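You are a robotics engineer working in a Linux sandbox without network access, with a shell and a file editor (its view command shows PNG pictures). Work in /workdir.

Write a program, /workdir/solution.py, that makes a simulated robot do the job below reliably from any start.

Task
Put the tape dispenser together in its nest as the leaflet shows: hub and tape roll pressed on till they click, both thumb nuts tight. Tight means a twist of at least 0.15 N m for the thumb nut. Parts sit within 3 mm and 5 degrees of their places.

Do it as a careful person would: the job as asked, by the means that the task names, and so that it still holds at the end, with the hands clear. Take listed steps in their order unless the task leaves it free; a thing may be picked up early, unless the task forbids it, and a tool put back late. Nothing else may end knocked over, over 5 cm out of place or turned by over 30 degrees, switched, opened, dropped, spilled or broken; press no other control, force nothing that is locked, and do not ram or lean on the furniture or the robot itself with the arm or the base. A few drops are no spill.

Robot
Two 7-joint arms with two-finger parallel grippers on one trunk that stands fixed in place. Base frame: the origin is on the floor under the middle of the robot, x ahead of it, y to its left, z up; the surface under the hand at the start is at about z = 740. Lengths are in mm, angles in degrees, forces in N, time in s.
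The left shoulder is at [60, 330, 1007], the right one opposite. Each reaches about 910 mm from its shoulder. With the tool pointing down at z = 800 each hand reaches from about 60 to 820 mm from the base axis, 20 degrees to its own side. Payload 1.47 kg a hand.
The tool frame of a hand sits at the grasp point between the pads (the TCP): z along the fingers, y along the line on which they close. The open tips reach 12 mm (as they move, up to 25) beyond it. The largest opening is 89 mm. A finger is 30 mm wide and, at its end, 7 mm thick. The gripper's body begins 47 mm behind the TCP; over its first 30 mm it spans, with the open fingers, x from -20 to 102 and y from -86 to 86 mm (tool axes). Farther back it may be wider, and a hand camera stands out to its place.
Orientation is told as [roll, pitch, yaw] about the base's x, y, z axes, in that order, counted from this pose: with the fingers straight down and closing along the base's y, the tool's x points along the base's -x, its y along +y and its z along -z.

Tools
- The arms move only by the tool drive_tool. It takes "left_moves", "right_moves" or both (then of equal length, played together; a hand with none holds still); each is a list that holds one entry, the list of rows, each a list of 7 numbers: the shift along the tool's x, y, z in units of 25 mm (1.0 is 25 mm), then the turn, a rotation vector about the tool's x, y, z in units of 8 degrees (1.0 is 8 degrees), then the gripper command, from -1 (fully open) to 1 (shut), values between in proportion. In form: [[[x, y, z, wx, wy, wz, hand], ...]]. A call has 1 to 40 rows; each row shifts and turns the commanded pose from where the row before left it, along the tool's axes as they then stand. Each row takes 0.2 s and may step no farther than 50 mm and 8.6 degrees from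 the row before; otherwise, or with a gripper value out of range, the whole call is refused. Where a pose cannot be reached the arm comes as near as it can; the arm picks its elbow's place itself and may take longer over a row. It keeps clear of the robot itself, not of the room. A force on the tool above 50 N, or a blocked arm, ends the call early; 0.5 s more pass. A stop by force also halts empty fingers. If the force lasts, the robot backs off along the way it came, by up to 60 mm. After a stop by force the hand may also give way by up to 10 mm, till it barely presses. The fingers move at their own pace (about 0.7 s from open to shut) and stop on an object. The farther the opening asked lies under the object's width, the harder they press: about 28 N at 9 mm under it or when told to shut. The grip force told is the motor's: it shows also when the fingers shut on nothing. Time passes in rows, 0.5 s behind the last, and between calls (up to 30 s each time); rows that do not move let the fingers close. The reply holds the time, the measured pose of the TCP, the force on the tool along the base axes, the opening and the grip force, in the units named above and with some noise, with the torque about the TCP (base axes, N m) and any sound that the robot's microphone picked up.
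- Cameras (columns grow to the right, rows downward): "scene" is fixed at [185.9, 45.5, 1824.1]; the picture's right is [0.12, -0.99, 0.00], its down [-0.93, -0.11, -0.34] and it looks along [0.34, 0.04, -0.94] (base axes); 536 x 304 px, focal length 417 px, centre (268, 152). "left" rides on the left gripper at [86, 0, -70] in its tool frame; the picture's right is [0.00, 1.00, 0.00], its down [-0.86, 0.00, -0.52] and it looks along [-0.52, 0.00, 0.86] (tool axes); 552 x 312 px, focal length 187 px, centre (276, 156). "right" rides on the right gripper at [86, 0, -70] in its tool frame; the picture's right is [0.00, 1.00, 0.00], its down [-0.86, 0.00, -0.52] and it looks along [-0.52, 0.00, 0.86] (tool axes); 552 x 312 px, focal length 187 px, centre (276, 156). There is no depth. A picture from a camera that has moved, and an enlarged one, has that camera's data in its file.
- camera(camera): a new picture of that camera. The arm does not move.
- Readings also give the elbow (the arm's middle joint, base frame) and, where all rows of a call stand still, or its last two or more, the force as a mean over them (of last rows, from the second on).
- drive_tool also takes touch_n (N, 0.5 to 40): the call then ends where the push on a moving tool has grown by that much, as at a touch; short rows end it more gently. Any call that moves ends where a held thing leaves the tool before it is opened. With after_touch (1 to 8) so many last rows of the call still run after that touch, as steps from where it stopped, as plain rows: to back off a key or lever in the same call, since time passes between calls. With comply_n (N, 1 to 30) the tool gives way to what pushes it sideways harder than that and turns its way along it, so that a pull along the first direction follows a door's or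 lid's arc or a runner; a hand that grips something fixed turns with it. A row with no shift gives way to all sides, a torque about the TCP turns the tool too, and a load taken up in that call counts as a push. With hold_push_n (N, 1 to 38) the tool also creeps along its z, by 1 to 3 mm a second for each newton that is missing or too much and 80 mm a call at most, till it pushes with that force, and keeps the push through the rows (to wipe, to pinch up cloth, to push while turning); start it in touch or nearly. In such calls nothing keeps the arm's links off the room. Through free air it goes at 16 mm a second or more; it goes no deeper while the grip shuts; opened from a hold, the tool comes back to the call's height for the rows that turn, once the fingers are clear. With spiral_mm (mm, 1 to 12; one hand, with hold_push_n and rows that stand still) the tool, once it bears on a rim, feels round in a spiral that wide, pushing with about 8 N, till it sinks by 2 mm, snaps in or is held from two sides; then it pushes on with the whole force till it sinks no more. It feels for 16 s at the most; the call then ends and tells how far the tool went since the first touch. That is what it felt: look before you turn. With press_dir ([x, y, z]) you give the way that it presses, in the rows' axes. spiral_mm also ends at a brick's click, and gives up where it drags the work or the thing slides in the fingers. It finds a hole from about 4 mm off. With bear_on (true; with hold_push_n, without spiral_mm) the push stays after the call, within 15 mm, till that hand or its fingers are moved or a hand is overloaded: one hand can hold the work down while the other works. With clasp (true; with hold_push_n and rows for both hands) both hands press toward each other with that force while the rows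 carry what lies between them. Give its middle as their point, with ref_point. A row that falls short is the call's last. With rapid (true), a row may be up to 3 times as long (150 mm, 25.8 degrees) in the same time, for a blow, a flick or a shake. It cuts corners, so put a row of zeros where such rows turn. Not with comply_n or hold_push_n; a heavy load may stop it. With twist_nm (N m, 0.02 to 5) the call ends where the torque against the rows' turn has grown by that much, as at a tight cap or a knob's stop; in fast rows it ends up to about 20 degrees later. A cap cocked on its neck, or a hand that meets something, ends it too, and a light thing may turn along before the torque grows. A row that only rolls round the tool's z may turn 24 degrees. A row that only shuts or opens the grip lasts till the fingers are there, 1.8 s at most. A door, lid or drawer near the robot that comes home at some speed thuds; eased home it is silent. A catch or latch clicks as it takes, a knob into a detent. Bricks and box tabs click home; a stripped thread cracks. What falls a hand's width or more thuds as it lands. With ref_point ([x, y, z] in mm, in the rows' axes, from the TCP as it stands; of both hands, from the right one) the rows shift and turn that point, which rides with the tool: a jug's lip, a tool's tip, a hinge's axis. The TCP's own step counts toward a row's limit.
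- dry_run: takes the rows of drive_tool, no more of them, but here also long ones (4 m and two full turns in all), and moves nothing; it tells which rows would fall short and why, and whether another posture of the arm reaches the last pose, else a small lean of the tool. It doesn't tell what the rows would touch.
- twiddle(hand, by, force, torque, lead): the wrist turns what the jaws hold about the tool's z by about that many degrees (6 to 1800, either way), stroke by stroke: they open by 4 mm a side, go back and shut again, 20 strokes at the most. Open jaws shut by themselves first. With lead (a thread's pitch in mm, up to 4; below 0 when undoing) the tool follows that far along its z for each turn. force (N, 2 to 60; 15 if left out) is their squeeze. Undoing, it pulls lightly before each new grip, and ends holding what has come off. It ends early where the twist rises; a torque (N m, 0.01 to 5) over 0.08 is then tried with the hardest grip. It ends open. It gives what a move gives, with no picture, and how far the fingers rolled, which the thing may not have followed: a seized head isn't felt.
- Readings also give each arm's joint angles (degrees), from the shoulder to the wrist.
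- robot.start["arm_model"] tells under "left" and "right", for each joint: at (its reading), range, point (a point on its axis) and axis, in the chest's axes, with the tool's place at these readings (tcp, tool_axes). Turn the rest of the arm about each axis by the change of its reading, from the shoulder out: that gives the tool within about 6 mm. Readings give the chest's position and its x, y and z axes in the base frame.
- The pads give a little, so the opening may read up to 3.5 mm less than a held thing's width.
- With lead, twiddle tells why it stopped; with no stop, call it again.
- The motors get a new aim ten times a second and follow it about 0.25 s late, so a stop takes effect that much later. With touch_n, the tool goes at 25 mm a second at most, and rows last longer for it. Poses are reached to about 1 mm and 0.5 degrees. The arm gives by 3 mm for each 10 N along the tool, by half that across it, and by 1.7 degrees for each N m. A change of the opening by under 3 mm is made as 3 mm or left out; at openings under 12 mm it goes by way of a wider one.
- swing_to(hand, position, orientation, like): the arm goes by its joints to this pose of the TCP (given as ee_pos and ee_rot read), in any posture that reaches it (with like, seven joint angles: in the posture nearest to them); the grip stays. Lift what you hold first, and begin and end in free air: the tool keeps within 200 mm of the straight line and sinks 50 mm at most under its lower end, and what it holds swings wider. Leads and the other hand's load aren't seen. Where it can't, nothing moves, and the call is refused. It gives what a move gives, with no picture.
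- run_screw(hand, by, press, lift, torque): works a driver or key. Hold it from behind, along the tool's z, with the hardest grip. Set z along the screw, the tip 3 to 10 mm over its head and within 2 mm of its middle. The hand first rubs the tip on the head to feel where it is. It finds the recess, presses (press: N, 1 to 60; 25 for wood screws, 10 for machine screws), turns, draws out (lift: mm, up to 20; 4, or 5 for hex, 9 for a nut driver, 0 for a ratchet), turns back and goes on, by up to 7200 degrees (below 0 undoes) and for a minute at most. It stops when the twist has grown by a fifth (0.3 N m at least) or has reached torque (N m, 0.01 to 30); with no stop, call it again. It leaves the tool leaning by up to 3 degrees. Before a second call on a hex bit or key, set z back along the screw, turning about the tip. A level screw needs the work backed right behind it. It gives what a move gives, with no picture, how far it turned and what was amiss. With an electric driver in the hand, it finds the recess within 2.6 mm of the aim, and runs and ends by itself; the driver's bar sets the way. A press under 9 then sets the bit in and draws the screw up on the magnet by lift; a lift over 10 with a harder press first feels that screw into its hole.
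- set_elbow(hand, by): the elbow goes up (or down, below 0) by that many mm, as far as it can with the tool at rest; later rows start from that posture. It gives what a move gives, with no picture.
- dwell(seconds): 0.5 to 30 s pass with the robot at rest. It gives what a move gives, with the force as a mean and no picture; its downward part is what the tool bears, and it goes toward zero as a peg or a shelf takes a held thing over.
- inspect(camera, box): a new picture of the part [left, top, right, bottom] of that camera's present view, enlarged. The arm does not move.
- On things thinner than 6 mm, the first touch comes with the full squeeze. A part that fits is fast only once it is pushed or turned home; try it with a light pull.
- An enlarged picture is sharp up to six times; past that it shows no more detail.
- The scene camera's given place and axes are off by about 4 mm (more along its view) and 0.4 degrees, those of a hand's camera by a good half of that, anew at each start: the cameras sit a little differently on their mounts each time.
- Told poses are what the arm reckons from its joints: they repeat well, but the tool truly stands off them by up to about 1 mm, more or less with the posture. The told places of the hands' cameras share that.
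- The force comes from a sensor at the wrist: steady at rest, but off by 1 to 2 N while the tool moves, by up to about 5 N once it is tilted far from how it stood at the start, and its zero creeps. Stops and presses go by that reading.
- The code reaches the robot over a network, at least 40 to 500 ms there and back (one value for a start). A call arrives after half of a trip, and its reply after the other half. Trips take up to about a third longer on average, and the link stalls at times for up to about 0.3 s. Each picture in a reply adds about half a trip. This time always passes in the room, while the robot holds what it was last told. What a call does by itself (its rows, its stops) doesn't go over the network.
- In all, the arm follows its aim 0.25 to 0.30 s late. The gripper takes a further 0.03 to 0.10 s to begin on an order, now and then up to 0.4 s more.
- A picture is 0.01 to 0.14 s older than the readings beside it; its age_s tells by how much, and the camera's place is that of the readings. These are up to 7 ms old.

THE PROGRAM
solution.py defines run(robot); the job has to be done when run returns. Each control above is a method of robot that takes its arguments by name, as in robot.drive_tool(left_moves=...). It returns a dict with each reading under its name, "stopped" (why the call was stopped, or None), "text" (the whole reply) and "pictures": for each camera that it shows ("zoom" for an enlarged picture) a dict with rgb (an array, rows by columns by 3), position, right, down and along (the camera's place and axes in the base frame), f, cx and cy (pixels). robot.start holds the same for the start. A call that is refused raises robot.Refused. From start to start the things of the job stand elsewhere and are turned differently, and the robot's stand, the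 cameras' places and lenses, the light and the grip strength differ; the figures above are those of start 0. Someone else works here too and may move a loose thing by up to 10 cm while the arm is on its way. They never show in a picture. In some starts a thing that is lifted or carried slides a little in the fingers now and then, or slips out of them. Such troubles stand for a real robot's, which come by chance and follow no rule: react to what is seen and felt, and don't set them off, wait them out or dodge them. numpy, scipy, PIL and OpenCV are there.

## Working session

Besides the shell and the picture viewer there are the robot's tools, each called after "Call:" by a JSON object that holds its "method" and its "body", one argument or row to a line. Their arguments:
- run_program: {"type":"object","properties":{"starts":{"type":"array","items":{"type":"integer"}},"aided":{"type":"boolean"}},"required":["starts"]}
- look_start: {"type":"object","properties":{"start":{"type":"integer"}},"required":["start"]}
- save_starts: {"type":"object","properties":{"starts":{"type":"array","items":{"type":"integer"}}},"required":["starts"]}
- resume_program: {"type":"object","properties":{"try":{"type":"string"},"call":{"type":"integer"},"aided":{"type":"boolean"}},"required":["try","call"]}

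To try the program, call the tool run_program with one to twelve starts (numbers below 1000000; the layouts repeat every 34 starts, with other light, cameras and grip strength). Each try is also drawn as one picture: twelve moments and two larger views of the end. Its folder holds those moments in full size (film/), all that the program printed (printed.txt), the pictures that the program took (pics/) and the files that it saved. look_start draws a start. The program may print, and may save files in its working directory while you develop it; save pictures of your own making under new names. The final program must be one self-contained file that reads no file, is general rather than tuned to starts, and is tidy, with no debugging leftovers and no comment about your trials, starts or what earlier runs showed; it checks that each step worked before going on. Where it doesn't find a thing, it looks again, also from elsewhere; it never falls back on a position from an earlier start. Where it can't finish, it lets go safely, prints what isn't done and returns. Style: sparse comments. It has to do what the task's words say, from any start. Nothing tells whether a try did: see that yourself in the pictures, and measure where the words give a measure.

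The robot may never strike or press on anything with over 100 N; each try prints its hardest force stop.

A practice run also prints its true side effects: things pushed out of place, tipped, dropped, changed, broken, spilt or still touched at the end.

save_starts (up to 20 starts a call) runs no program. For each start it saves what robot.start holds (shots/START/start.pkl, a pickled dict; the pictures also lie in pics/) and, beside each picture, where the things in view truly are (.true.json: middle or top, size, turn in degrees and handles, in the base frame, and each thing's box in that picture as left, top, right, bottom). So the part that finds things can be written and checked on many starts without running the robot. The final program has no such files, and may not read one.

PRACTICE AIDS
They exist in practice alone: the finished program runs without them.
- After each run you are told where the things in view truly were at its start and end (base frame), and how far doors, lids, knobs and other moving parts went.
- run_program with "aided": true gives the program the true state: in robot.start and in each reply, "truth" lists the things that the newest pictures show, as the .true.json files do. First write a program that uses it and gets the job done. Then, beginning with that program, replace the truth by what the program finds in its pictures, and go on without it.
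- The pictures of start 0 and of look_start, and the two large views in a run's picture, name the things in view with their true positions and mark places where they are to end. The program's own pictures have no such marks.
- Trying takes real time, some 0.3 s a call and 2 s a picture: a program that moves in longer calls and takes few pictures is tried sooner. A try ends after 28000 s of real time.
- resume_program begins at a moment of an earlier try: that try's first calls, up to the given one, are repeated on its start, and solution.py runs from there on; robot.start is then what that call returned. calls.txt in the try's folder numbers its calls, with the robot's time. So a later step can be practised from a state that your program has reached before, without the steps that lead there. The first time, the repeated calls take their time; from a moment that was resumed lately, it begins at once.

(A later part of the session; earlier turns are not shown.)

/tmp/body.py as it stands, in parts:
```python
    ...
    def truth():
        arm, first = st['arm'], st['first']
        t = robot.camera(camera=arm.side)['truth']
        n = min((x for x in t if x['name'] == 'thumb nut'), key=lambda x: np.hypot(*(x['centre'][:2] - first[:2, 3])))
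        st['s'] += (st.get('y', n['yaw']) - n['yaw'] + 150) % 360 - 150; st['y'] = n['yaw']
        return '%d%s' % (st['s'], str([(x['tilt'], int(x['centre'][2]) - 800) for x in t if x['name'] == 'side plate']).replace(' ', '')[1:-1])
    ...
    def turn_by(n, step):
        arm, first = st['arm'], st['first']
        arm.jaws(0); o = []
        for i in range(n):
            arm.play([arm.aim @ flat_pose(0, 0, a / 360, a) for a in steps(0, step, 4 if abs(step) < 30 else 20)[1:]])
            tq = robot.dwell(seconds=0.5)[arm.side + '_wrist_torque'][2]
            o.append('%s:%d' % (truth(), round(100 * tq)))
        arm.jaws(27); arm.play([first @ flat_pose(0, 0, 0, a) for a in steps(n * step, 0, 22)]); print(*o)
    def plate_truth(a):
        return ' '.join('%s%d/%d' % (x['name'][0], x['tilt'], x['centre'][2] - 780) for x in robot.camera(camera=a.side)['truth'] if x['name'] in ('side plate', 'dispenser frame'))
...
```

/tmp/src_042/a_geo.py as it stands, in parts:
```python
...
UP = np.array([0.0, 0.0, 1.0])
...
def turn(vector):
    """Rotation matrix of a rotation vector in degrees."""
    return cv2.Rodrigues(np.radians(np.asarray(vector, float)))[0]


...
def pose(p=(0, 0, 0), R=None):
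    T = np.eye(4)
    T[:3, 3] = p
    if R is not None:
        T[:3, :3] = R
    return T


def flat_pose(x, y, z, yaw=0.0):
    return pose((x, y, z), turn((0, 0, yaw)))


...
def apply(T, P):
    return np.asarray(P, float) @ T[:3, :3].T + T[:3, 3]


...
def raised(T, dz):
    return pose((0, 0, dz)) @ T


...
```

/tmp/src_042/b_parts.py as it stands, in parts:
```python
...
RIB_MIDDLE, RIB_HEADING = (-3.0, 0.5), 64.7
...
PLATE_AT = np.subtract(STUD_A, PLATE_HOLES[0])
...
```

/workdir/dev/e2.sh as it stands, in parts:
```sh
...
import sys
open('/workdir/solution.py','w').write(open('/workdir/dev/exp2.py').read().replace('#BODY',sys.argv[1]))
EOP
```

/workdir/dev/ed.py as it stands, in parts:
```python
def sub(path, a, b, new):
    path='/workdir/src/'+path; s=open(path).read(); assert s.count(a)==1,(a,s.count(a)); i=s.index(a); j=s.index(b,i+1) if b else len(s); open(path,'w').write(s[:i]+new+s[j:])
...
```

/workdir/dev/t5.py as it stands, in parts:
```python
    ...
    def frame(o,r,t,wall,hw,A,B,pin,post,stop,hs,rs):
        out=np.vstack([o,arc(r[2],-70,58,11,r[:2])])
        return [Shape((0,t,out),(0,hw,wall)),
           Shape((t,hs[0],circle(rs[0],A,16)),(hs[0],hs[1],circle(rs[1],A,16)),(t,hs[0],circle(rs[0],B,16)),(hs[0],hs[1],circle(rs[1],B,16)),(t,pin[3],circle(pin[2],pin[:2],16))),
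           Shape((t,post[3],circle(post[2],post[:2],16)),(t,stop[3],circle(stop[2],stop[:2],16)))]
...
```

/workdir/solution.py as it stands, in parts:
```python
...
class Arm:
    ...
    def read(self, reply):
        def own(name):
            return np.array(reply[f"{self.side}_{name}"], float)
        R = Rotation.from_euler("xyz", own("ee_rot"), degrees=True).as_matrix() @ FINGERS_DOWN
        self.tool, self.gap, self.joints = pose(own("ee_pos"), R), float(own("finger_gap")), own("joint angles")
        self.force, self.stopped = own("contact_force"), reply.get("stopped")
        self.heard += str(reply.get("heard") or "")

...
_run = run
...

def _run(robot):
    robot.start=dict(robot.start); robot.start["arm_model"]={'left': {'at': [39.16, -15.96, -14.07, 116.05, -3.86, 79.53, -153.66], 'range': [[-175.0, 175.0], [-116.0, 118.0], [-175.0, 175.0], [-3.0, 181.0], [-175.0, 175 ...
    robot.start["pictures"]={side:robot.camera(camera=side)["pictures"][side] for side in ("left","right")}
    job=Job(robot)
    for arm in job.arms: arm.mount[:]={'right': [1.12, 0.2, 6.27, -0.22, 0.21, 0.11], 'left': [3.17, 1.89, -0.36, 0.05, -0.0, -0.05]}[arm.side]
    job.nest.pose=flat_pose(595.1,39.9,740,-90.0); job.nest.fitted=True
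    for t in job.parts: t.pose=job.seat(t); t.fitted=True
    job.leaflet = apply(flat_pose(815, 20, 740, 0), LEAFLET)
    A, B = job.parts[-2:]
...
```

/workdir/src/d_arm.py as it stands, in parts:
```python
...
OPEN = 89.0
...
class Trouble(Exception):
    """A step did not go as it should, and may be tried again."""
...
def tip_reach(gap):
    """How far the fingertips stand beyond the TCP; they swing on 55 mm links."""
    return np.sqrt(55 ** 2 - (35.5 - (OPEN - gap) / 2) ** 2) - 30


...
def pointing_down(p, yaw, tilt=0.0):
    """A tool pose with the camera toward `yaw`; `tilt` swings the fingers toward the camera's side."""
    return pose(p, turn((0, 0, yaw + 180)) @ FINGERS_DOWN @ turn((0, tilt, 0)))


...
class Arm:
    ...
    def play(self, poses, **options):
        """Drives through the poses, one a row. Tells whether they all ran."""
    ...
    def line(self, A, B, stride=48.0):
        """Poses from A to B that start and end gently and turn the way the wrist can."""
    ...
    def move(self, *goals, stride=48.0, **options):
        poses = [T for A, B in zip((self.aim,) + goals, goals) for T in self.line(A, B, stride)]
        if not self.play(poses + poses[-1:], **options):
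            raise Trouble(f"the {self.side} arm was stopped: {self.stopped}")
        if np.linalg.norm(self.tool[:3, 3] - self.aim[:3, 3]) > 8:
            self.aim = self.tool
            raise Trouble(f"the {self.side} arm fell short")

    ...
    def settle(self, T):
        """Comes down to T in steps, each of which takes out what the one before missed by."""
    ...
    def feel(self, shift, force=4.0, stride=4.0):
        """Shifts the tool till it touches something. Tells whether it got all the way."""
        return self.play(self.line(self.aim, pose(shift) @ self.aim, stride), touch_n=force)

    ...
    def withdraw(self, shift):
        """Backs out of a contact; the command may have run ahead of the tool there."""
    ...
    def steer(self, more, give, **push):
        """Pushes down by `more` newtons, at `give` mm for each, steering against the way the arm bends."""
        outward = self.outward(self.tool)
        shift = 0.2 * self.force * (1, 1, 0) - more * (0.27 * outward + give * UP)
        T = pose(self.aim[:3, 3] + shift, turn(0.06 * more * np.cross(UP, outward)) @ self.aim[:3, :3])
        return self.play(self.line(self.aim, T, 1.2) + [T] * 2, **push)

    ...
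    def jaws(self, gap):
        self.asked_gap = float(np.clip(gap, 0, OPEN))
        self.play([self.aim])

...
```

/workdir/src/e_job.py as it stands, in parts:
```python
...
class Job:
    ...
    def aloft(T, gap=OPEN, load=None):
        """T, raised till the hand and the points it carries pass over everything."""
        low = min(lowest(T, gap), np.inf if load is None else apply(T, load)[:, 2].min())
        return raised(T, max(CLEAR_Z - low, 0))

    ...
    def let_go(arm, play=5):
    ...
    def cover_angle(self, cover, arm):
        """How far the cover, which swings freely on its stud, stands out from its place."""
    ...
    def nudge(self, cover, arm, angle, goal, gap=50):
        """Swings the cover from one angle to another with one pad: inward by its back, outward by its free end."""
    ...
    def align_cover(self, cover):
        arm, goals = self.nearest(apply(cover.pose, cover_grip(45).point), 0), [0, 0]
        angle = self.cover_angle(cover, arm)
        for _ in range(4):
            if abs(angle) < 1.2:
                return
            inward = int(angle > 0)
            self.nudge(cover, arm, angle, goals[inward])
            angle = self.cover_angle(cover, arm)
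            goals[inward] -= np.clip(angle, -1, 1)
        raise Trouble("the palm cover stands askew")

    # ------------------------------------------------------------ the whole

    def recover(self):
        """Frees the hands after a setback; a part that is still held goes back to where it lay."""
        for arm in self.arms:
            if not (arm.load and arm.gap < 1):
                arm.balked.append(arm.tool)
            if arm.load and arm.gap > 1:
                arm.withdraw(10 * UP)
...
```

```bash
cd /workdir; cat > /tmp/show_exp.py <<'EOF'
import sys,glob,re
for n in sys.argv[1:]:
  for d in sorted(glob.glob(f'/workdir/runs/{n}_*'))[:2]:
    s=open(d+'/solution.py').read()
    tail=s[s.rindex('def _run(robot)'):].splitlines()[7:] if 'def _run(robot)' in s else []
    out=[];skip=False
    for l in tail:
        if re.match(r'    def ',l): skip=True; continue
        if skip and l.startswith('        '): continue
        skip=False
        if re.match(r"    (job.leaflet|A, B =|st = |HP =|L, R =|for t in job.parts: t.pose)",l): continue
        out.append(l.strip()[:220])
    print('==',d[14:],'|',' ;; '.join(out)[-520:]); print(open(d+'/printed.txt').read()[:900])
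EOF
python /tmp/show_exp.py 064 065 066 067 068 069 070 071 072 073 074 075 076 077 078 079 080
```

```text
== 064_start180 | b.let_go(arm) ;; top = apply(job.frame.pose, (-77, 22, 61)) ;; T = pointing_down(top + tip_reach(0) * UP, -30) ;; job.travel(arm, job.aloft(T)); arm.jaws(0); arm.settle(raised(T, 16)); arm.feel(-18 * UP, 3, 2) ;; for f in (5, 15): ;; arm.play([arm.aim] * 5, hold_push_n=f, bear_on=True) ;; print(f, arm.force, (arm.tool[2, 3] - T[2, 3]).round(1), truth(), arm.heard) ;; arm.withdraw(30 * UP); print(truth()) ;; arm.jaws(29); arm.move(raised(first, 30)); arm.settle(raised(first, 12)); arm.feel(-12 * UP) ;; turn_by(8, 8)
119(2,16):-1
149(3,16):-2 179(3,16):-1 209(3,16):-2
5 [-0.4 -0.4  5.4] 1.3 209(2,15) 
15 [-3.8 -3.2 15.3] 1.1 209(1,16) 
209(3,16)
217(3,16):-1 225(3,16):-2 233(4,16):0 241(4,17):1 249(4,17):4 257(4,17):3 265(4,17):4 273(4,17):6

== 065_start180 |  (-77, 22, 61)) ;; T = pointing_down(top + tip_reach(0) * UP, -30) ;; job.travel(arm, job.aloft(T)); arm.jaws(0); arm.settle(raised(T, 16)); arm.feel(-18 * UP, 3, 2) ;; for f in (5, 10, 15, 22, 30): ;; arm.play([arm.aim] * 5, hold_push_n=f, bear_on=True) ;; print(f, arm.force, (arm.tool[2, 3] - T[2, 3]).round(1), truth(), arm.heard) ;; arm.withdraw(30 * UP); print(truth()) ;; arm.jaws(29); arm.move(raised(first, 30)); arm.settle(raised(first, 12)); arm.feel(-12 * UP) ;; turn_by(12, 8); turn_by(12, 8); turn_by(5,-8)
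119(2,16):-2
239(4,18):2
270(4,17):4 286(4,18):6
5 [-2.3 -1.4  5.1] 1.4 285(2,16) 
10 [-3.2 -2.3  9.6] 1.3 285(2,16) 
15 [-5.1 -2.5 15.3] 1.7 285(1,16) 
22 [-5.6 -3.1 21.9] 1.6 285(1,16) 
30 [-6.6 -3.3 29.5] 1.8 284(2,16) 
284(4,18)
292(4,17):12 299(4,17):9 307(4,17):11 310(4,17):11 312(4,17):11 313(4,17):10 314(4,17):12 316(4,17):13 318(4,17):13 320(4,17):13 321(4,17):13 322(4,17):14
323(4,17):14 326(4,17):16 327(4,18):16 328(4,18):14 328(4,18):13 330(4,18):16 331(4,18):16 331(4,18):14 331(4,18):15 332(4,18):19 333(4,18):15 333(4,17):14
331(4,17):-4 330(4,17):-6 328(4,18):-4 325(4,18):-6 323(4,17):2

== 066_start180 | arm = min(job.arms, key=lambda a: a.tool[2, 3]); other = job.arms[arm is job.arms[0]] ;; first = arm.tool.copy(); st = {'s': 0} ;; arm.asked_gap = 27; truth() ;; turn_by(1, 120); turn_by(5, 8) ;; bear(10); bear(16); bear(22)
119(2,15):-2
127(3,15):1 135(3,15):3 143(3,15):7 151(2,15):0 159(2,15):2
touch [ 0.3 -0.4 -0.8] [-0.6 -0.4  0.1] 158(2,15)
push [ 0.9  2.1 -2.2] [-2.   0.1  9.3] 158(2,15)
turn [ 1.5  1.  -0.8] [-1.9 -1.4  9.8] 22.9 False 171(1,16)
open [ 1.6  1.2 -0.4] [-0.4  0.1 -0.8]
171(2,15):6 176(2,15):6 183(2,15):8 189(2,15):9
touch [-2.6 -0.8 -0.9] [-1.8 -0.3  2. ] 187(2,15)
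push [-1.7  2.8 -3.1] [-4.9  1.  15.1] 187(2,15)
turn [-0.5  2.1 -1.3] [-4.2 -0.1 14.9] 23.1 False 199(1,16)
open [-2.   1.1 -1.8] [-2.6 -1.   0. ]
; bear(22)
              ~~~~^^^^
  File "solution.py", line 1702, in bear
    arm.aim = arm.tool; arm.withdraw(T[:3, 3] - arm.tool[:3, 3]); arm.move(first)
                                                                  ~~~~~~~~^^^^^^^
  File "solution.py", line 767, in move
    raise Trouble(f"the {self.side} arm was stopped: {self.stopped}")
<run_path>.Trouble: the right arm 
== 067_start180 | arm = min(job.arms, key=lambda a: a.tool[2, 3]); other = job.arms[arm is job.arms[0]] ;; first = arm.tool.copy(); st = {'s': 0} ;; arm.asked_gap = 27; truth() ;; first = raised(first, 3); arm.move(first) ;; turn_by(1, 120); turn_by(4, 20) ;; for f in (12, 12, 16, 16, 16, 16, 16, 16): bear(f)
120(2,15):-4
140(3,15):2 160(3,15):5 171(4,15):7 186(4,15):7
push [ 1.2  1.3 -5.2] [-2.9 -1.  12.2] 186(2,15) turn [ 1.6  0.2 -4.1] [-2.5 -1.7 12. ] 22.9 False 211(1,16) 211(4,15):12 212(4,15):11
push [ 1.2  2.  -5.2] [-4.  -1.7 11.3] 212(1,15) turn [ 1.8  0.8 -4. ] [-3.3 -2.3 11.5] 23.1 False 236(1,16) 236(5,15):13 238(5,15):14
push [ 1.1  2.1 -5.3] [-4.2 -1.3 15. ] 237(1,15) turn [ 2.4  1.5 -4.1] [-3.2 -1.5 16. ] 23.1 False 260(1,16) 261(5,15):19 262(5,15):19
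push [ 1.3  3.  -5.2] [-4.8 -1.1 15.6] 261(1,16) turn [ 1.8  2.2 -3.9] [-4.3 -2.1 15.6] 22.9 False 283(1,16) 285(5,15):22 285(5,15):1
push [ 1.4  2.5 -5.7] [-4.7 -1.1 15.4] 285(1,16) turn [ 2.2  1.7 -4.2] [-4.  -2.4 16.6] 22.4 False 306(1,16) 297(5,15):20 297(5,15):24
push [ 1.4  2.2 -5.6] [-3.8 -1.2 15.2] 296(1,16) turn [ 2.3  1.5 -4.1] [-3.  -2.1 14.9] 23.1 False 320(1,16) 319(4,15):37 319(4,15):30
push [ 1.2  2.7 -5.8] [-4.7 -0
== 068_start180 | arm = min(job.arms, key=lambda a: a.tool[2, 3]); other = job.arms[arm is job.arms[0]] ;; first = arm.tool.copy(); st = {'s': 0} ;; arm.asked_gap = 27; truth() ;; first = raised(first, 3); arm.move(first @ flat_pose(0,0,0,60)) ;; for i in range(5): ;; r = robot.twiddle(hand=arm.side, by=200, force=60, torque=(0.2, 0.3, 0.5, 0.5, 0.5)[i], lead=1) ;; print(truth(), r['t'], r[arm.side + '_ee_pos'], [l for l in r['text'].splitlines() if not l.startswith(('left', 'right', 't:', 'chest', 'truth', 'stops so far'))])
165(3,15) 827.7 [631.1, 57.9, 841.3] ['fingers rolled: 151.0', 'strokes: 3', 'stopped: the twist at the wrist rose to the torque asked for']
181(4,15) 840.4 [631.0, 57.1, 840.8] ['fingers rolled: 10.0', 'strokes: 2', 'stopped: the twist at the wrist rose to the torque asked for']
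220(4,15) 860.8 [631.0, 58.1, 840.9] ['fingers rolled: 200.0', 'strokes: 2']
232(5,15) 880.2 [631.3, 57.5, 840.5] ['fingers rolled: 200.0', 'strokes: 2']
240(5,15) 908.6 [630.9, 57.7, 840.3] ['fingers rolled: 200.0', 'strokes: 3']

== 069_start180 | play = Arm.play; st = {'nut': job.parts[-1]} ;; Arm.play = play2 ;; job.persist(job.install, job.parts[-1]) ;; job.persist(job.install, job.cover) ;; job.park()
2148:03!(-3,0) 2167:03!(-1,-1) 2191:02(6,7) 2213:02(8,6) 2237:02(11,6) 2259:02(8,6) 2283:02(9,8) 2306:02(11,8) 2309:02!(-3,0) 2310:02!(-4,0) 2309:02!(-1,0) 2312:05(23,-1) 2313:05(18,0) 2311:05!(-7,0) 
== 070_start180 | play = Arm.play; st = {'nut': job.parts[-1]} ;; Arm.play = play2 ;; job.persist(job.install, job.parts[-1]) ;; job.persist(job.install, job.cover) ;; job.park()
2040:01(5,5) 2063:01(10,5) 2087:01(8,5) 2110:01(9,5) 2134:02(8,5) 2157:02(9,5) 2180:02(7,4) 2204:02(6,5) 2228:02(5,5) 2251:02(13,5) 2275:02(11,4) 2297:02(10,5) 2320:02(14,6) 2333:02!(-6,0) 2356:02(12,6) 2377:02(12,5) 2381:02!(-3,0) 2381:02!(-5,0) 2381:02!(-6,0) 2382:05(18,-1) 2382:05(22,-1) 2381:05!(-9,-1) 
== 071_start180 | arm = min(job.arms, key=lambda a: a.tool[2, 3]); other = job.arms[arm is job.arms[0]] ;; first = arm.tool.copy(); st = {'s': 0} ;; arm.asked_gap = 27; truth() ;; first = first @ flat_pose(0, 0, 0, 20); arm.move(first) ;; fine(16, -1, 8); fine(16, -1, 8) ;; first = first @ flat_pose(0, 0, 0, -20); arm.move(first) ;; fine(12, 2, 8); fine(12, 2, 8); fine(12, 2, 8)
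-1:-9 -2:-6 -3:-10 -4:-11 -5:-12 -6:-9 -7:-9 -8:-7 -9:-12 -10:-9 -11:-9 -12:-11 -13:-8 -14:-7 -15:-10 -16:-8
-19:-7 -20:-13 -21:-10 -22:-10 -23:-13 -24:-12 -25:-15 -26:-11 -27:-12 -28:-9 -29:-13 -29:-10 -31:-12 -32:-11 -33:-10 -34:-14
-31:11 -29:11 -27:12 -25:12 -23:13 -21:14 -19:18 -17:17 -15:16 -13:17 -11:17 -9:16
-9:16 -8:16 -7:19 -6:16 -5:17 -4:18 -3:20 -1:22 0:21 1:30 1:37 1:44
1:29 1:26 1:30 1:30 1:28 1:25 1:29 1:28 1:25 1:33 1:37 1:42

== 072_start180 | play = Arm.play; st = {'nut': job.parts[-1]} ;; Arm.play = play2 ;; spin(job.arms[1], B, 4, -120, 0, -60) ;; st['nut'] = A; job.persist(job.install, A)
-168.0 819.0 04 | -48.0 819.0 04 | 72.0 819.0 03 | -168.0 819.0 03 | 
2019:01(1,0) 2082:01(-2,-1) 2145:01(1,-1) 2172:02!(-14,0) 2172:02!(-7,-1) 2173:02(23,-1) 2173:02(22,0) 2172:02!(-9,0) 
== 073_start180 | arm = min(job.arms, key=lambda a: a.tool[2, 3]); other = job.arms[arm is job.arms[0]] ;; first = arm.tool.copy(); st = {'s': 0} ;; arm.asked_gap = 27; truth() ;; turn_by(1, 120); turn_by(4, 8) ;; lift(3) ;; turn_by(8, 6)
119(2,15):-1
127(3,15):2 135(3,15):4 143(2,15):0 151(2,15):1
lift 1 [ 0.5 -0.8 -1.5] [('disp', 0, 789.0), ('side', 2, 816.0)]
lift 2 [ 0.3 -0.6 -1.3] [('disp', 0, 790.0), ('side', 2, 817.0)]
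lift 3 [ 0.1 -0.5 -3.6] [('disp', 0, 791.0), ('side', 2, 818.0)]
156(3,15):7 162(3,15):7 168(2,15):3 174(2,15):3 180(2,15):8 186(2,15):6 192(2,15):7 198(2,15):9

== 074_start180 | at(job.arms[1], A, -25) ;; turn_by(6, 6); turn_by(6, 6); turn_by(10, -3); turn_by(8, 6)
1(4,15):33 1(4,16):32 1(4,16):27 1(4,16):19 1(4,16):18 1(2,16):36
1(4,15):34 1(4,15):32 1(4,16):27 1(4,15):20 1(4,16):20 1(4,16):36
-1(4,15):-21 -2(4,15):-20 -3(4,15):-20 -6(3,15):-2 -10(4,15):-3 -12(4,15):-3 -16(4,15):-1 -19(4,15):-2 -21(4,15):-2 -24(4,15):-3
-22(4,15):7 -18(4,15):8 -12(4,15):6 -7(4,15):7 -1(4,16):8 3(3,15):5 9(4,16):11 15(2,15):9

== 075_start180 | R = job.arms[1] ;; at(R, B, -20, 2382); turn_by(6, -4) ;; rib([(0, 0, 1), (0, 0, 3)]) ;; at(R, B, -20, st['s']); turn_by(3, 2) ;; rib([(0, 2, 0), (0, 3, 0), (0, -2, 0), (0, -3, 0), (2, 0, 0), (3, 0, 0), (-2, 0, 0), (-3, 0, 0), (0, 0, 0, 0, 0, 3), (0, 0, 0, 0, 0, -3), (0, 0, 0.5, -3, 0, 0), (0, 0, 1, -6, 0, 0)]) ;; at(R, B, -20, st['s']); turn_by(4, 2)
2380(5,15):-19 2380(5,15):-19 2379(5,16):-16 2379(5,16):-12 2379(5,15):-12 2379(5,16):-16
(0, 0, 1) [ 0.5 -1.  -1.2] d0/9 s3/36; (0, 0, 3) [ 0.3 -0.7 -3.5] d0/11 s3/38; 
2380(5,15):16 2380(5,15):8 2380(5,15):12
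(0, 2, 0) [ 0.5 -2.2 -0.1] d0/9 s2/35; (0, 3, 0) [ 0.7 -3.4  0. ] d0/9 s2/35; (0, -2, 0) [0.4 2.7 0. ] d0/8 s2/35; (0, -3, 0) [ 0.9  3.3 -0.1] d0/9 s2/35; (2, 0, 0) [-2.  -0.9  0.3] d0/9 s2/35; (3, 0, 0) [-4.1 -0.6  1.2] d0/9 s2/35; (-2, 0, 0) [ 2.6 -1.4 -0.2] d0/9 s2/35; (-3, 0, 0) [ 3.9 -1.4 -0.2] d1/9 s2/36; (0, 0, 0, 0, 0, 3) [-2.  -1.5  0.3] d0/9 s2/35; (0, 0, 0, 0, 0, -3) [ 1.1 -1.7  0. ] d0/9 s2/35; (0, 0, 0.5, -3, 0, 0) [0.4 1.1 0.4] d1/10 s1/36; (0, 0, 1, -6, 0, 0) [2.3 2.2 0. ] d3/11 s1/36; 
2381(5,15):14 2381(5,15):12 2381(5,15):15 2381(5,15):26

== 076_start180 | R = job.arms[1] ;; st.update(s=2381, arm=R, first=R.tool.copy()); R.asked_gap = 27; truth() ;; turn_by(10, -6); turn_by(10, -6)
2379(5,15):-22 2379(5,16):-19 2379(5,16):-12 2379(5,16):-16 2378(5,16):-28 2378(5,16):-24 2378(5,16):-21 2378(5,16):-17 2378(5,15):-12 2377(5,15):-26
2377(5,16):-27 2377(5,16):-21 2376(5,16):-16 2377(5,16):-13 2376(5,16):-23 2376(5,16):-24 2376(5,16):-23 2376(5,16):-15 2376(5,15):-6 2375(5,15):-14

== 077_start180 | R = job.arms[1] ;; st.update(s=2134, arm=R, first=R.tool.copy()); R.asked_gap = 27; truth() ;; turn_by(5, 12) ;; rib([(0, 0, 0), (0, 0, 0, -2, 0, 0), (0, 0, -1, -3, 0, 0), (0, 0, 0, -5, 0, 0), (0, 0, 1, -5, 0, 0)]) ;; at(R, B, -20, st['s']); turn_by(6, 6)
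2146(3,16):-1 2158(3,16):-3 2170(4,16):-2 2182(4,16):-2 2194(4,16):0
(0, 0, 0) [-0.3 -0.5  0. ] d0/8 s2/36; (0, 0, 0, -2, 0, 0) [ 0.2  0.2 -0.4] d0/9 s0/36; (0, 0, -1, -3, 0, 0) [ 0.  -0.3  1.9] d0/9 s0/36; (0, 0, 0, -5, 0, 0) [-0.2  1.3  2. ] d2/10 s2/37; (0, 0, 1, -5, 0, 0) [ 0.5  0.3 -0.2] d2/10 s2/37; 
2200(3,16):-2 2206(3,16):1 2212(3,16):0 2218(4,16):3 2224(4,16):3 2230(4,17):1

== 078_start180 | R = job.arms[1] ;; first = min((pointing_down(R.tool[:3, 3], -90 + yaw) for yaw in (82, -98)), key=lambda T: abs(R.roll(T))) ;; R.asked_gap = 27; R.move(first) ;; st.update(s=2134, arm=R, first=first); truth() ;; for k in range(7): bear_by(6) ;; print(); turn_by(6, 6)
2134(1,16)>2158(1,16) 0.07 5N | 2157(1,16)>2181(1,16) 0.0 5N | 2180(2,16)>2205(1,16) 0.09 6N | 2204(3,16)>2228(2,17) 0.06 5N | 2228(3,16)>2252(2,16) 0.07 4N | 2252(2,16)>2275(3,17) 0.05 5N | 2275(2,16)>2297(3,16) 0.07 4N | 
2303(4,17):17 2305(4,17):23 2305(4,17):13 2306(4,17):13 2306(4,17):8 2306(4,17):14

== 079_start180 | R = job.arms[1] ;; first = raised(R.tool, 3) ;; R.asked_gap = 27; R.move(first) ;; st.update(s=2016, arm=R, first=first); truth() ;; turn_by(1, 110) ;; push_by(12, 6, 12); turn_by(6, 6)
2126(2,15):-4
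[2126(2,15) 9N dz -0.7] 2137(2,15) 0.05 10N | 2149(3,15) 0.08 10N | 2161(3,15) 0.09 10N | 2172(3,15) 0.14 10N | 2184(3,15) 0.08 10N | 2195(4,15) 0.13 9N | dz -1.3
2197(4,15):7 2199(4,15):10 2202(4,15):2 2206(4,15):8 2212(4,15):9 2218(4,15):11

== 080_start180 | aised(T, 6)); f0 = L.force ;; print(L.feel(-12 * UP, 3, 1.5), np.round(L.tool[:3, 3] - T[:3, 3], 1)) ;; for _ in range(3): ;; L.play(L.line(L.aim, raised(L.aim, -0.3 * (8 - (L.force - f0)[2])), 1) + [raised(L.aim, -0.3 * (8 - (L.force - f0)[2]))] * 2) ;; print(np.round(L.force - f0, 1), np.round(L.tool[:3, 3] - T[:3, 3], 1), truth()) ;; for _ in range(4): turn_by(5, 8) ;; print(np.round(np.array(robot.dwell(seconds=0.5)['left_contact_force']) - f0, 1)) ;; L.move(raised(T, 10), back) ;; turn_by(6, 6); turn_by(8, -3)
2116(2,15):-2
-80 [9, 19, 14] True
False [-0.7 -0.1  0. ]
[-1.5  0.6  3.9] [-0.6  0.  -0.2] 2116(1,15)
[-2.2  0.8  5.7] [-0.6  0.  -0.3] 2116(1,15)
[-3.1  1.2  7.7] [-0.5  0.  -0.4] 2116(1,15)
2124(1,15):1 2131(1,15):-2 2139(1,15):0 2148(1,15):0 2155(2,15):0
2163(2,15):2 2171(2,15):2 2179(2,15):2 2187(2,15):0 2195(2,15):1
2203(2,15):4 2211(2,15):3 2219(2,15):2 2227(2,15):4 2235(2,15):3
2243(2,15):2 2251(2,15):2 2259(2,15):2 2267(2,15):4 2275(2,15):3
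[-2.5  0.6  7.6]
2275(5,15):15 2275(5,15):19 2276(5,15):20 2278(5,15):18 2279(5,15):19 2280(5,15):19
2277(5,15):-7 2275(5,15):-5 2275(5,15):-5 2273(5,15):-3 2273(5,15):-3 2272(5,15):-4 2271(5,15):-4 2270(5,15):-5
```

```bash
cd /workdir; python /tmp/show_exp.py 081 082 083 084 085 086 087 088 089 090 091 092 093 095 096 097 098 101 102 103 104
```

```text
== 081_start180 | R.asked_gap = 27 ;; st.update(s=2275, arm=R, first=R.tool.copy()); truth() ;; for _ in range(10): turn_by(2, 20)
2295(2,15):5 2309(2,15):12
2309(2,15):25 2329(2,15):4
2344(2,15):5 2359(2,15):8
2371(2,15):8 2390(2,15):7
2398(2,15):28 2398(2,15):12
2398(2,15):30 2398(2,15):14
2398(2,15):30 2398(2,15):12
2398(2,15):30 2398(2,15):12
2398(2,15):31 2398(2,15):14
2398(2,15):30 2398(2,15):11

== 082_start180 | R.asked_gap = 27 ;; first = R.tool.copy() ;; st.update(s=2398, arm=R, first=first @ flat_pose(0, 0, 0, 30)); truth(); R.move(st['first']) ;; turn_by(10, -3) ;; st['first'] = first; R.move(first) ;; for _ in range(2): turn_by(8, 5)
2397(2,15):-13 2397(2,15):-13 2397(2,15):-11 2397(2,15):-9 2397(2,15):-17 2394(2,15):-5 2392(2,15):-1 2389(2,15):-3 2386(2,15):-3 2383(2,15):-3
2386(2,15):8 2390(2,15):8 2395(2,15):9 2398(2,15):32 2398(2,15):28 2398(2,15):26 2398(2,15):20 2398(2,15):11
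2398(2,15):17 2398(2,15):14 2398(2,15):17 2398(2,15):30 2398(2,15):30 2398(2,15):22 2398(2,15):21 2398(2,15):15

== 083_start180 | R.asked_gap = 27; L.asked_gap = 0 ;; st.update(s=2116, arm=R, first=R.tool.copy()); truth(); T = L.tool ;; hold(L, 25) ;; for _ in range(7): turn_by(2, 20)
hold [-1.3 -0.5 20.5] [582.2 111.6 840.2] 2116(1,15)
2136(1,15):1 2156(1,15):-1
2175(1,15):1 2196(2,15):1
2216(2,15):3 2236(2,15):2
2256(2,15):-1 2273(2,15):4
2293(2,15):2 2309(2,15):11
2309(2,15):28 2328(2,15):6
2344(2,15):8 2354(2,15):25

== 084_start180 | R.asked_gap = 27; L.asked_gap = 0 ;; st.update(s=2116, arm=R, first=R.tool.copy()); truth(); T = L.tool ;; for _ in range(2): hold(L, 15, side=np.array([3.3, -7.3, 0])) ;; for _ in range(7): turn_by(2, 20)
hold [ 2.4 -5.7 13.5] [581.1 113.3 840.2] 2115(1,16)
hold [ 2.8 -5.1 13.4] [579.4 116.8 840.5] 2115(3,17)
2135(3,17):3 2155(3,17):3
2175(3,17):3 2195(2,17):7
2215(2,17):5 2235(1,17):6
2255(1,16):3 2272(1,16):9
2292(1,16):5 2307(1,16):12
2308(1,16):27 2327(1,16):9
2343(1,16):7 2353(1,16):30

== 085_start180 | R.asked_gap = 27; L.asked_gap = 0 ;; first = R.tool.copy() ;; st.update(s=2354, arm=R, first=first); truth() ;; back() ;; for _ in range(6): turn_by(2, 20) ;; back()
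2353(2,15):-19 2353(2,15):-22 2352(2,15):-24 2352(2,15):-22 2352(2,15):-19 2352(2,15):-17 2352(2,15):-16 2352(2,15):-14
2370(2,15):9 2389(2,15):10
2399(2,15):29 2399(2,15):14
2399(2,15):29 2399(2,15):14
2399(2,15):31 2399(2,15):13
2399(2,15):28 2399(2,15):17
2399(2,15):30 2399(2,15):13
2398(2,15):-14 2398(2,15):-11 2398(2,15):-9 2398(2,15):-12 2398(2,15):-20 2397(2,15):-22 2397(2,15):-24 2397(2,15):-26

== 086_start180 | R.asked_gap = 27 ;; first = pointing_down(R.tool[:3, 3] + 3 * UP, 65) ;; R.move(first) ;; st.update(s=1990, arm=R, first=first); truth() ;; side_cam(L, (631, 58, 812), 250, 260) ;; turn_by(1, -90); snap(); turn_by(1, 90); snap() ;; for _ in range(10): turn_by(1, 30); snap()
1900(1,16):2
1990(1,16):-2
2020(1,16):-2
2049(1,16):-1
2079(2,16):-2
2109(2,16):-1
2139(3,16):-3
2169(3,16):-2
2199(3,16):-2
2229(4,17):-2
2259(4,17):5
2286(4,17):8

== 087_start180 | R.asked_gap = 27 ;; first = raised(R.tool, 3); R.move(first) ;; st.update(s=2016, arm=R, first=first); truth() ;; turn_by(1, 125); b = st['s']; a = 2172 ;; for k in range(2): ;; at(R, A, -45, a); turn_by(2, -18); st['first'] = st['first'] @ flat_pose(0, 0, 0, -40); R.move(st['first']) ;; for _ in range(3 + k): turn_by(3, 14) ;; a = st['s'] ;; if k == 0: ;; at(R, B, -20, b); turn_by(1, 35)
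2141(2,15):1
2153(2,15):-16 2135(3,16):-4
2149(3,15):12 2163(2,15):1 2166(3,15):13
2166(3,16):19 2166(3,16):30 2166(3,16):13
2166(3,16):21 2166(3,16):30 2166(3,16):13
2176(4,15):2
2147(3,15):-3 2129(4,15):-1
2143(4,15):2 2157(3,15):4 2170(3,15):7
2184(3,15):7 2198(3,15):7 2212(3,15):10
2223(3,16):14 2236(3,16):14 2249(2,16):18
2252(2,15):12 2264(2,16):17 2269(2,16):16

== 088_start180 | + d] for d in (-15, 0, 15))) ;; print(best, [round(rooms[best + d]) for d in (-15, 0, 15)]) ;; first = pointing_down(first[:3, 3], best + 15); side = pose((25, -12, 0)) ;; L.move(pointing_down((520, 400, 1060), -20), pointing_down((700, 280, 1000), -40), side @ raised(first, 120), side @ raised(first, 35)) ;; L.asked_gap = 29; L.settle(raised(first, 16)); print(L.feel(-16 * UP), L.tool[:3, 3]) ;; st.clear(); st.update(s=b, arm=L, first=first); print(truth()) ;; hold(R, -1.5, f0) ;; for _ in range(5): turn_by(3, 10)
2106(2,15):-2
True
12.1
-35 [12, 16, 13]
True [632.2  59.4 841.6]
2106(1,15)
hold [-0.3 -0.2 -3.4] [582.   89.9 842.8] 2106(2,17)
2115(2,17):1 2125(2,17):3 2135(2,17):1
2145(2,17):2 2155(2,17):3 2165(2,17):1
2175(2,17):0 2185(2,17):3 2195(2,17):2
2205(2,17):2 2215(2,17):2 2224(2,17):1
2234(2,16):4 2244(2,17):1 2254(2,17):4

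== 089_start180 | s = 1990 ;; for m in ((0, 2, 0), (0, -2, 0), (2, 0, 0), (-2, 0, 0)): ;; shove(m) ;; job.sight_seat(B, R); B.pose = job.seat(B); job.plate.pose = job.seat(job.plate) ;; at(R, B, 65, s) ;; turn_by(1, 2090 - st['s']); turn_by(6, 12); turn_by(5, 12) ;; turn_by(1, -110); turn_by(1, 1990 - st['s']); s = st['s']
(0, 2, 0) [ 0.3 -2.3  0.4] d0/8 s1/36; 
2089(1,16):-1
2101(2,16):-2 2113(2,16):0 2125(3,16):0 2137(3,16):1 2149(4,16):-1 2161(4,16):0
2173(4,16):1 2185(4,16):0 2197(3,16):0 2209(3,16):-2 2221(4,16):2
2112(4,16):3
1990(3,16):2
(0, -2, 0) [-0.2  1.2  0.5] d0/8 s1/36; 
2090(1,16):1
2102(2,16):-1 2114(2,16):0 2126(3,16):-1 2138(3,16):-2 2150(3,16):-3 2162(4,16):-1
2174(4,16):1 2186(4,16):-2 2198(3,16):-1 2210(3,16):-1 2222(4,16):2
2112(4,16):4
1990(2,16):3
(2, 0, 0) [-3.6  0.1  1.5] d0/9 s0/36; 
2089(1,16):-1
2102(2,16):-2 2114(2,16):-2 2125(3,16):-3 2137(3,16):0 2149(3,16):-2 2161(3,16):-1
2173(4,16):0 2185(4,16):1 2197(3,16):-1 2209(3,16):4 2221(4,16):3
2112(4,16):3
1989(3,16):4
(-2, 0, 0) [ 0.7 -0.3 -0.9] d0/8 s1/36; 
2090(1,16):0
2103(2,16):-2 2115(2,16):0 2126(2,16):-1 2138(3,16):-1 2150(3,16):-1 2162(3,16):1
2174(4,16):1 2186(4,16):1 2198(3,16):0 2210(3,16):0 2222(4,17):2
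2113(4,16):2

== 090_start180 | R.asked_gap = 27 ;; first = pointing_down(R.tool[:3, 3] + 3 * UP, 65) ;; R.move(first) ;; st.update(s=1990, arm=R, first=first); truth() ;; side_cam(L, (631, 58, 812), 250, 260) ;; snap(); turn_by(1, 130); turn_by(1, 130); snap(); turn_by(1, -70); snap(); turn_by(1, -70); snap() ;; for _ in range(5): turn_by(3, 9); snap()
2120(2,16):0
2250(4,17):0
2180(4,16):3
2110(4,16):3
2119(3,16):-1 2128(3,16):0 2137(3,16):-1
2146(3,16):0 2155(4,16):0 2164(4,16):-2
2173(4,16):0 2182(4,16):-2 2192(4,16):-1
2201(3,16):-2 2210(3,16):1 2219(4,16):1
2228(4,17):1 2237(4,17):2 2246(4,17):2

== 091_start180 | loose(job.plate, 364, -199, 56); loose(A, 598, -257); loose(B, 748, -318) ;; put(B); run_down(R, B, 65) ;; turn_by(1, 120); turn_by(6, 10); turn_by(6, 10)
2110(0,-54):0
2120(0,-54):0 2130(0,-54):1 2140(0,-54):6 2150(0,-54):11 2160(0,-54):15 2161(0,-54):35
2161(0,-54):25 2161(0,-54):11 2161(0,-54):28 2161(0,-54):22 2161(0,-54):12 2161(0,-54):36

== 092_start180 | R.asked_gap = 27 ;; first = pointing_down(R.tool[:3, 3] + 3 * UP, 65); R.move(first) ;; st.update(s=1990, arm=R, first=first); truth() ;; turn_by(1, -90); turn_by(1, -90); turn_by(1, -90); b = st['s']; job.let_go(R) ;; f0 = two_hands(first, b) ;; hold(R, -1.5, f0) ;; for _ in range(16): turn_by(2, 15)
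1900(1,16):2
1810(1,16):3
1720(1,16):3
1720(1,16)
hold [ 0.2  0.1 -1.2] [582.9  89.4 842.3] 1720(1,17)
1735(1,17):-2 1750(1,17):-2
1765(1,17):-3 1780(1,17):-2
1795(1,17):-2 1810(1,17):-2
1825(1,17):-2 1840(1,17):-2
1855(1,17):1 1870(1,17):-2
1885(1,17):-4 1900(1,17):-2
1915(1,17):-2 1930(1,17):0
1945(1,17):-2 1960(1,17):-3
1975(1,17):-2 1989(1,17):-1
2005(1,17):-2 2020(1,17):-2
2035(1,17):-1 2050(1,17):0
2065(1,17):-3 2080(1,17):-1
2095(1,17):-1 2110(1,17):-2
2125(1,17):0 2140(2,17):2
2155(2,17):1 2168(2,17):5
2183(2,17):4 2197(3,17):4

== 093_start180 | L.asked_gap = 27; R.asked_gap = 0 ;; st.update(s=2197, arm=L, first=L.tool); truth() ;; F = job.plate.pose @ flat_pose(*RIB_MIDDLE, 0, RIB_HEADING); G = R.aim ;; for m in ((0, 0, -1, 0, 0, 0), (0, 0, -2, -2, 0, 0), (0, 0, -3, -4, 0, 0), (0, 0, -5, -4, 0, 0), (0, 0, -5, -6, 0, 0)): ;; go(*m); turn_by(3, 6) ;; go(0, 0, -1, 0, 0, 0); turn_by(5, -3)
(0, 0, -1, 0, 0, 0) [-0.9 -0.9  1.9] [ 0.2  -0.21  0.  ] d0/9 s3/37 2203(3,17):4 2209(3,17):4 2214(3,17):5
(0, 0, -2, -2, 0, 0) [-0.1 -0.   2.9] [ 0.29 -0.19  0.05] d1/10 s2/37 2219(3,17):7 2225(3,17):7 2231(3,17):8
(0, 0, -3, -4, 0, 0) [ 0.4 -0.1  4.8] [ 0.32 -0.19  0.02] d1/9 s3/37 2232(3,17):7 2234(3,17):9 2240(3,17):11
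(0, 0, -5, -4, 0, 0) [-1.1 -2.4  7.8] [ 0.15 -0.23  0.06] d0/9 s3/37 2240(3,17):9 2241(3,17):8 2242(3,17):8
(0, 0, -5, -6, 0, 0) [-0.5 -1.6  8.2] [ 0.28 -0.22  0.07] d1/9 s3/37 2242(4,17):0 2242(4,17):-1 2242(3,17):1
(0, 0, -1, 0, 0, 0) [-1.2 -1.2 -3.1] [ 0.02 -0.04  0.04] d1/10 s4/39 2240(4,19):-3 2239(4,19):-5 2239(4,19):-3 2238(4,19):-6 2237(4,19):-7

== 095_start180 | job.let_go(R) ;; for p, h, d in (((557, 93, 809), 290, 170), ((557, 93, 809), 325, 170), ((631, 58, 809), 250, 200), ((631, 58, 809), 275, 200)): ;; try: ;; side_cam(L, p, h, d); L.look(np.array([p]) + (0, 0, 4.)) ;; except Trouble as e: print(h, e) ;; L.move(job.aloft(L.aim))
250 the left arm was stopped: stopped in row 2 (left hand): the force on the tool changed by as much as was asked (hand on the other arm); the commanded pose now lies on the row's line, as far along as the tool got

== 096_start180 | L.asked_gap = 0; R.asked_gap = 27 ;; first = R.tool ;; st.update(s=2116, arm=R, first=first); truth() ;; hold(L, 12); snap() ;; for _ in range(3): ;; for _ in range(2): turn_by(2, 16) ;; snap() ;; L.move(raised(L.aim, 12)); print(truth()); snap()
hold [-0.7  0.4 11.1] [582.5 111.4 840.4] 2116(1,15)
2132(1,15):-1 2148(1,15):0
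2164(2,15):-2 2180(2,15):-2
2196(2,15):1 2211(2,15):2
2228(2,15):5 2244(2,15):4
2260(2,15):1 2275(2,15):2
2292(2,15):4 2308(2,15):4
2306(5,15)

== 097_start180 | , 20); R.move(first) ;; st.update(s=1990, arm=R, first=first); truth() ;; turn_by(1, -40) ;; st['first'] = pointing_down(first[:3, 3], -38); R.move(st['first']) ;; T = finger_pose(apply(job.frame.pose, (-81, 15, 60.7)), 90, 90, 62) ;; L.jaws(0); back = pose(60 * turn(90 * UP)[:, 0] + 20 * UP) @ T ;; L.move(raised(back, 100), back); L.move(raised(T, 6)); L.move(raised(T, 4)); f0 = L.force ;; print(L.feel(-10 * UP, 3, 1.5), np.round(L.tool[:3, 3] - T[:3, 3], 1)) ;; hold(L, 7, f0) ;; for _ in range(10): turn_by(2, 12)
1950(1,16):4
False [0.2 0.1 0.5]
hold [ 0.7 -0.1  7.2] [605.8 110.3 837.4] 1950(0,16)
1962(0,16):-1 1974(0,16):0
1986(0,16):-1 1998(0,16):0
2010(0,16):-1 2022(0,16):-1
2034(0,16):-2 2046(0,16):-1
2058(0,16):-2 2070(0,16):0
2081(0,16):-1 2094(0,16):1
2106(0,16):2 2117(1,16):3
2129(1,16):2 2141(1,16):7
2153(2,16):3 2165(2,16):4
2176(2,16):8 2188(2,16):7

== 098_start180 | has_plate = any(x['name'] == 'side plate' and x['centre'][2] > 800 for x in robot.camera(camera='right')['truth']) ;; if not has_plate: loose(job.plate, 364, -199, 56) ;; loose(A, 598, -257); loose(B, 748, -318) ;; put(A) ;; run_down(R, A, 45, 0) ;; side_cam(L, (557, 93, 812), 290, 260); snap() ;; run_down(R, A, 45, 1980); snap() ;; turn_by(1, 90); snap(); turn_by(4, 10); snap(); turn_by(4, 8); snap(); turn_by(6, 6); turn_by(3, 6); snap()
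2070(0,-54):0
2080(0,-54):1 2090(0,-54):0 2100(0,-54):1 2110(0,-54):1
2118(0,-54):0 2126(0,-54):1 2134(0,-54):4 2142(0,-54):6
2148(0,-54):10 2154(0,-54):15 2159(0,-54):18 2162(0,-54):32 2162(0,-54):25 2162(0,-54):20
2161(0,-54):20 2161(0,-54):10 2162(0,-54):29

== 101_start180 | loose(A, 598, -257); loose(B, 748, -318) ;; put(A) ;; run_down(R, A, 18, 0) ;; side_cam(L, (557, 93, 812), 290, 260); snap() ;; run_down(R, A, 18, 1980, 58); snap() ;; turn_by(1, 45); turn_by(1, 45); snap(); turn_by(4, 10); snap(); turn_by(4, 8); snap(); turn_by(6, 6); turn_by(3, 6); snap()
2026(1,16):-1
2070(1,16):-1
2080(1,16):1 2090(1,16):2 2100(1,16):0 2110(1,16):0
2118(1,16):-1 2126(1,16):0 2134(1,16):0 2142(2,16):-1
2148(2,16):1 2154(2,16):2 2160(2,16):0 2166(2,16):-1 2171(2,15):22 2171(2,15):16
2171(2,15):19 2171(2,15):12 2171(2,15):26

== 102_start180 | R.asked_gap = 27 ;; first = pointing_down(R.tool[:3, 3] + 3 * UP, 113); R.move(first) ;; st.update(s=2016, arm=R, first=first); truth() ;; turn_by(1, 100) ;; for _ in range(6): bear_by(8, 16) ;; turn_by(4, 6); turn_by(3, -3)
2116(2,15):-1
2116(2,15)>2134(2,15) 0.12 6N | 2133(2,15)>2149(2,15) 0.17 6N | 2148(2,15)>2164(2,15) 0.12 7N | 2164(2,15)>2180(2,15) 0.12 7N | 2179(2,15)>2194(2,15) 0.1 7N | 2193(2,15)>2208(2,15) 0.14 6N | 2209(4,15):14 2212(3,16):14 2214(4,15):11 2215(4,15):11
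2212(4,15):-4 2209(4,16):-3 2207(4,15):-3

== 103_start180 |  65); R.move(first) ;; st.update(s=1990, arm=R, first=first); truth() ;; turn_by(1, 130); b = st['s']; job.let_go(R) ;; f0 = two_hands(first, b) ;; F = job.frame.pose @ flat_pose(-57, 39, 57, RIB_HEADING); G = R.aim ;; for k, (roll, pitch, push) in enumerate(((3.6, 1.0, 2), (4.5, 0.0, 3), (3.0, 2.2, 3))): ;; T = F @ pose((0, 0, 0), turn((roll, pitch, 0))) @ inv(F) @ G ;; R.play(R.line(R.aim, T, 1) + [T] * 2); hold(R, push, f0) ;; if k: turn_by(3, -8); turn_by(3, -8) ;; turn_by(3, 10 if k == 0 else 8); turn_by(3, 8)
2119(2,16):-1
2119(2,16)
hold [0.1 0.2 2.3] [582.2  87.8 840.7] 2119(5,16)
2129(4,16):-1 2139(4,16):-2 2149(4,16):0
2157(4,16):1 2165(4,16):3 2173(4,16):2
hold [0.1 0.9 2.8] [581.7  87.4 840.7] 2173(4,16)
2165(4,16):-3 2157(4,16):1 2150(4,16):1
2142(4,16):2 2133(4,16):2 2125(4,16):0
2133(4,16):0 2141(4,16):-3 2149(4,16):-2
2157(4,16):0 2165(4,16):0 2173(4,16):2
hold [-0.2 -0.1  2.4] [583.2  87.8 841.9] 2173(3,17)
2165(3,17):0 2157(3,16):0 2149(3,16):1
2141(3,16):-1 2133(3,16):2 2125(3,16):1
2133(3,16):-3 2141(3,16):-2 2149(3,16):1
2157(3,16):1 2165(3,16):-1 2173(3,16):0

== 104_start180 | p.array([-0.9, 0.2, -0.4]) ;; F = job.frame.pose @ flat_pose(-57, 39, 57, RIB_HEADING); G = R.aim ;; for k, (roll, pitch, push) in enumerate(((2, 0, 6), (2, 0, 16), (2.5, -1.5, 16), (1.5, 3, 0), (1.5, 4.5, 0), (0, 4, -1.5), (4, 4, -1.5), (-2, 3, -1.5), (2, 7, -1))): ;; T = F @ pose((0, 0, 0), turn((roll, pitch, 0))) @ inv(F) @ G ;; print(roll, pitch, end=' ') ;; R.play(R.line(R.aim, T, 1) + [T] * 2); hold(R, push, f0) ;; print(plate_truth(L), end=' ') ;; if k: turn_by(1, -12) ;; turn_by(*((2, 6) if k else (3, 12)))
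2 0 hold [-1.6 -1.8  6.7] [582.1  89.  840.5] 2119(4,15)
d0/8 s4/35 2132(4,15):-3 2143(3,15):-3 2155(4,15):-1
2 0 hold [ 0.  -0.6 14. ] [581.9  88.8 840.3] 2155(4,15)
d0/8 s4/35 2143(4,15):2
2149(3,15):0 2155(4,15):0
2.5 -1.5 hold [ 0.3 -0.5 14. ] [581.   88.9 839.6] 2155(4,15)
d0/8 s4/35 2143(4,15):1
2149(4,15):0 2155(4,15):1
1.5 3 hold [ 0.   0.  -0.2] [584.2  88.5 843.1] 2155(4,18)
d0/8 s4/38 2143(4,18):1
2149(3,18):0 2155(3,18):-2
1.5 4.5 hold [-0.1  0.   1.6] [584.7  88.  843.8] 2155(4,18)
d0/8 s4/38 2143(4,18):2
2149(4,18):0 2155(4,18):-3
0 4 hold [-0.1 -0.2 -1.2] [585.   88.4 843.4] 2156(4,18)
d0/9 s4/38 2144(4,18):0
2150(4,18):1 2156(4,18):2
4 4 hold [ 0.1 -0.6 -1.5] [583.7  87.2 843.7] 2154(5,18)
d0/9 s5/38 2142(5,18):-3
2148(5,18):0 2154(4,18):2
-2 3 hold [ 0.2 -0.3 -1.6] [585.4  90.7 843.2] 2154(3,18)
d2/11 s3/38 2143(3,18):-3
2148(3,18):4 2154(2,18):4
2 7 hold [-0.3  0.  -0.9
```

```bash
cd /workdir; cp -r src /tmp/src_100; cp /tmp/src_042/d_arm.py /tmp/src_042/e_job.py src/
cd dev; cat > /tmp/e.py <<'EOF'
from ed import *
sub(E,"        angle = self.cover_angle(cover, arm)\n        for _ in range(4):","    # ------------------------------------------------------------ the whole",
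'''        angle = self.cover_angle(cover, arm)
        for _ in range(6):
            if abs(angle) < 1.2:
                break
            inward = int(angle > 0)
            self.nudge(cover, arm, angle, goals[inward])
            angle = self.cover_angle(cover, arm)
            goals[inward] -= np.clip(angle, -1.5, 1.5)
        if abs(angle) >= 1.2:
            raise Trouble("the palm cover stands askew")

''')
EOF
PYTHONPATH=. python /tmp/e.py
cat > head_w.py <<'EOF'
    def _steer(self, more, give, **push):
        outward = self.outward(self.tool)
        shift = 0.2 * self.force * (1, 1, 0) - more * (0.27 * outward + give * UP)
        T = pose(self.aim[:3, 3] + shift, turn(0.06 * more * np.cross(UP, outward)) @ self.aim[:3, :3])
        return self.play(self.line(self.aim, T, 1.2) + [T] * 2, **push)
    def _bear(self, force):
        force += self.force[2]
        if not self.feel(-8 * UP, 3, 1.5):
            for _ in range(2): self.steer(force - self.force[2], 0.55)
    Arm.steer, Arm.bear = _steer, _bear
    def poke(arm, p, yaw, force):
        job.let_go(arm)
        T = pointing_down(apply(job.frame.pose, p) + tip_reach(0) * UP, yaw)
        arm.move(job.aloft(T)); arm.jaws(0); arm.settle(raised(T, 10)); arm.feel(-14 * UP, 2, 1.5)
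        arm.play([arm.aim] * 5, hold_push_n=force, bear_on=True)
        print('poke', arm.force, round(arm.tool[2, 3] - T[2, 3], 1), plate_truth(arm), end=' -> ')
        arm.withdraw(30 * UP); arm.jaws(OPEN); print(plate_truth(arm))
EOF
python - <<'EOF'
import numpy as np
a=np.radians([317, 31, 355, 275, 102, 90, 2, 103, 100, 42, 329, 257, 254, 237, 351, 101, 357, 99, 5, 239, 32, 58, 256, 253, 289, 263, 324, 48, 23, 107, 84, 147, 87, 22, 289, 148, 129, 347, 146, 352, 252, 2, 187])
print([(k,round(abs(np.exp(1j*k*a).mean()),2)) for k in range(1,33)])
EOF
cat head_y.py head_z.py head_w.py - > /tmp/body.py <<'EOF'
    R.asked_gap = 27
    first = R.tool.copy(); st.update(s=2026, arm=R, first=first); print(truth())
    poke(R, (*(np.array(RIB_MIDDLE) + PLATE_AT), 69), -25, 4)
    R.move(job.aloft(first)); R.asked_gap = 29; R.settle(raised(first, 16)); R.feel(-16 * UP); print(truth())
    turn_by(1, 45); turn_by(1, 45); turn_by(7, 8)
    for k in range(2):
        st['first'] = first @ flat_pose(0, 0, 0, 56); R.move(st['first']); turn_by(4, -14)
        st['first'] = first; R.move(first); turn_by(7, 8)
EOF
python mkres.py 042_start180 /tmp/body.py
```

```text
[(1, np.float64(0.21)), (2, np.float64(0.11)), (3, np.float64(0.29)), (4, np.float64(0.22)), (5, np.float64(0.14)), (6, np.float64(0.07)), (7, np.float64(0.35)), (8, np.float64(0.14)), (9, np.float64(0.04)), (10, np.float64(0.28)), (11, np.float64(0.26)), (12, np.float64(0.13)), (13, np.float64(0.05)), (14, np.float64(0.2)), (15, np.float64(0.04)), (16, np.float64(0.19)), (17, np.float64(0.26)), (18, np.float64(0.11)), (19, np.float64(0.23)), (20, np.float64(0.18)), (21, np.float64(0.2)), (22, np.float64(0.09)), (23, np.float64(0.27)), (24, np.float64(0.16)), (25, np.float64(0.21)), (26, np.float64(0.23)), (27, np.float64(0.1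)), (28, np.float64(0.24)), (29, np.float64(0.13)), (30, np.float64(0.11)), (31, np.float64(0.17)), (32, np.float64(0.07))]
```

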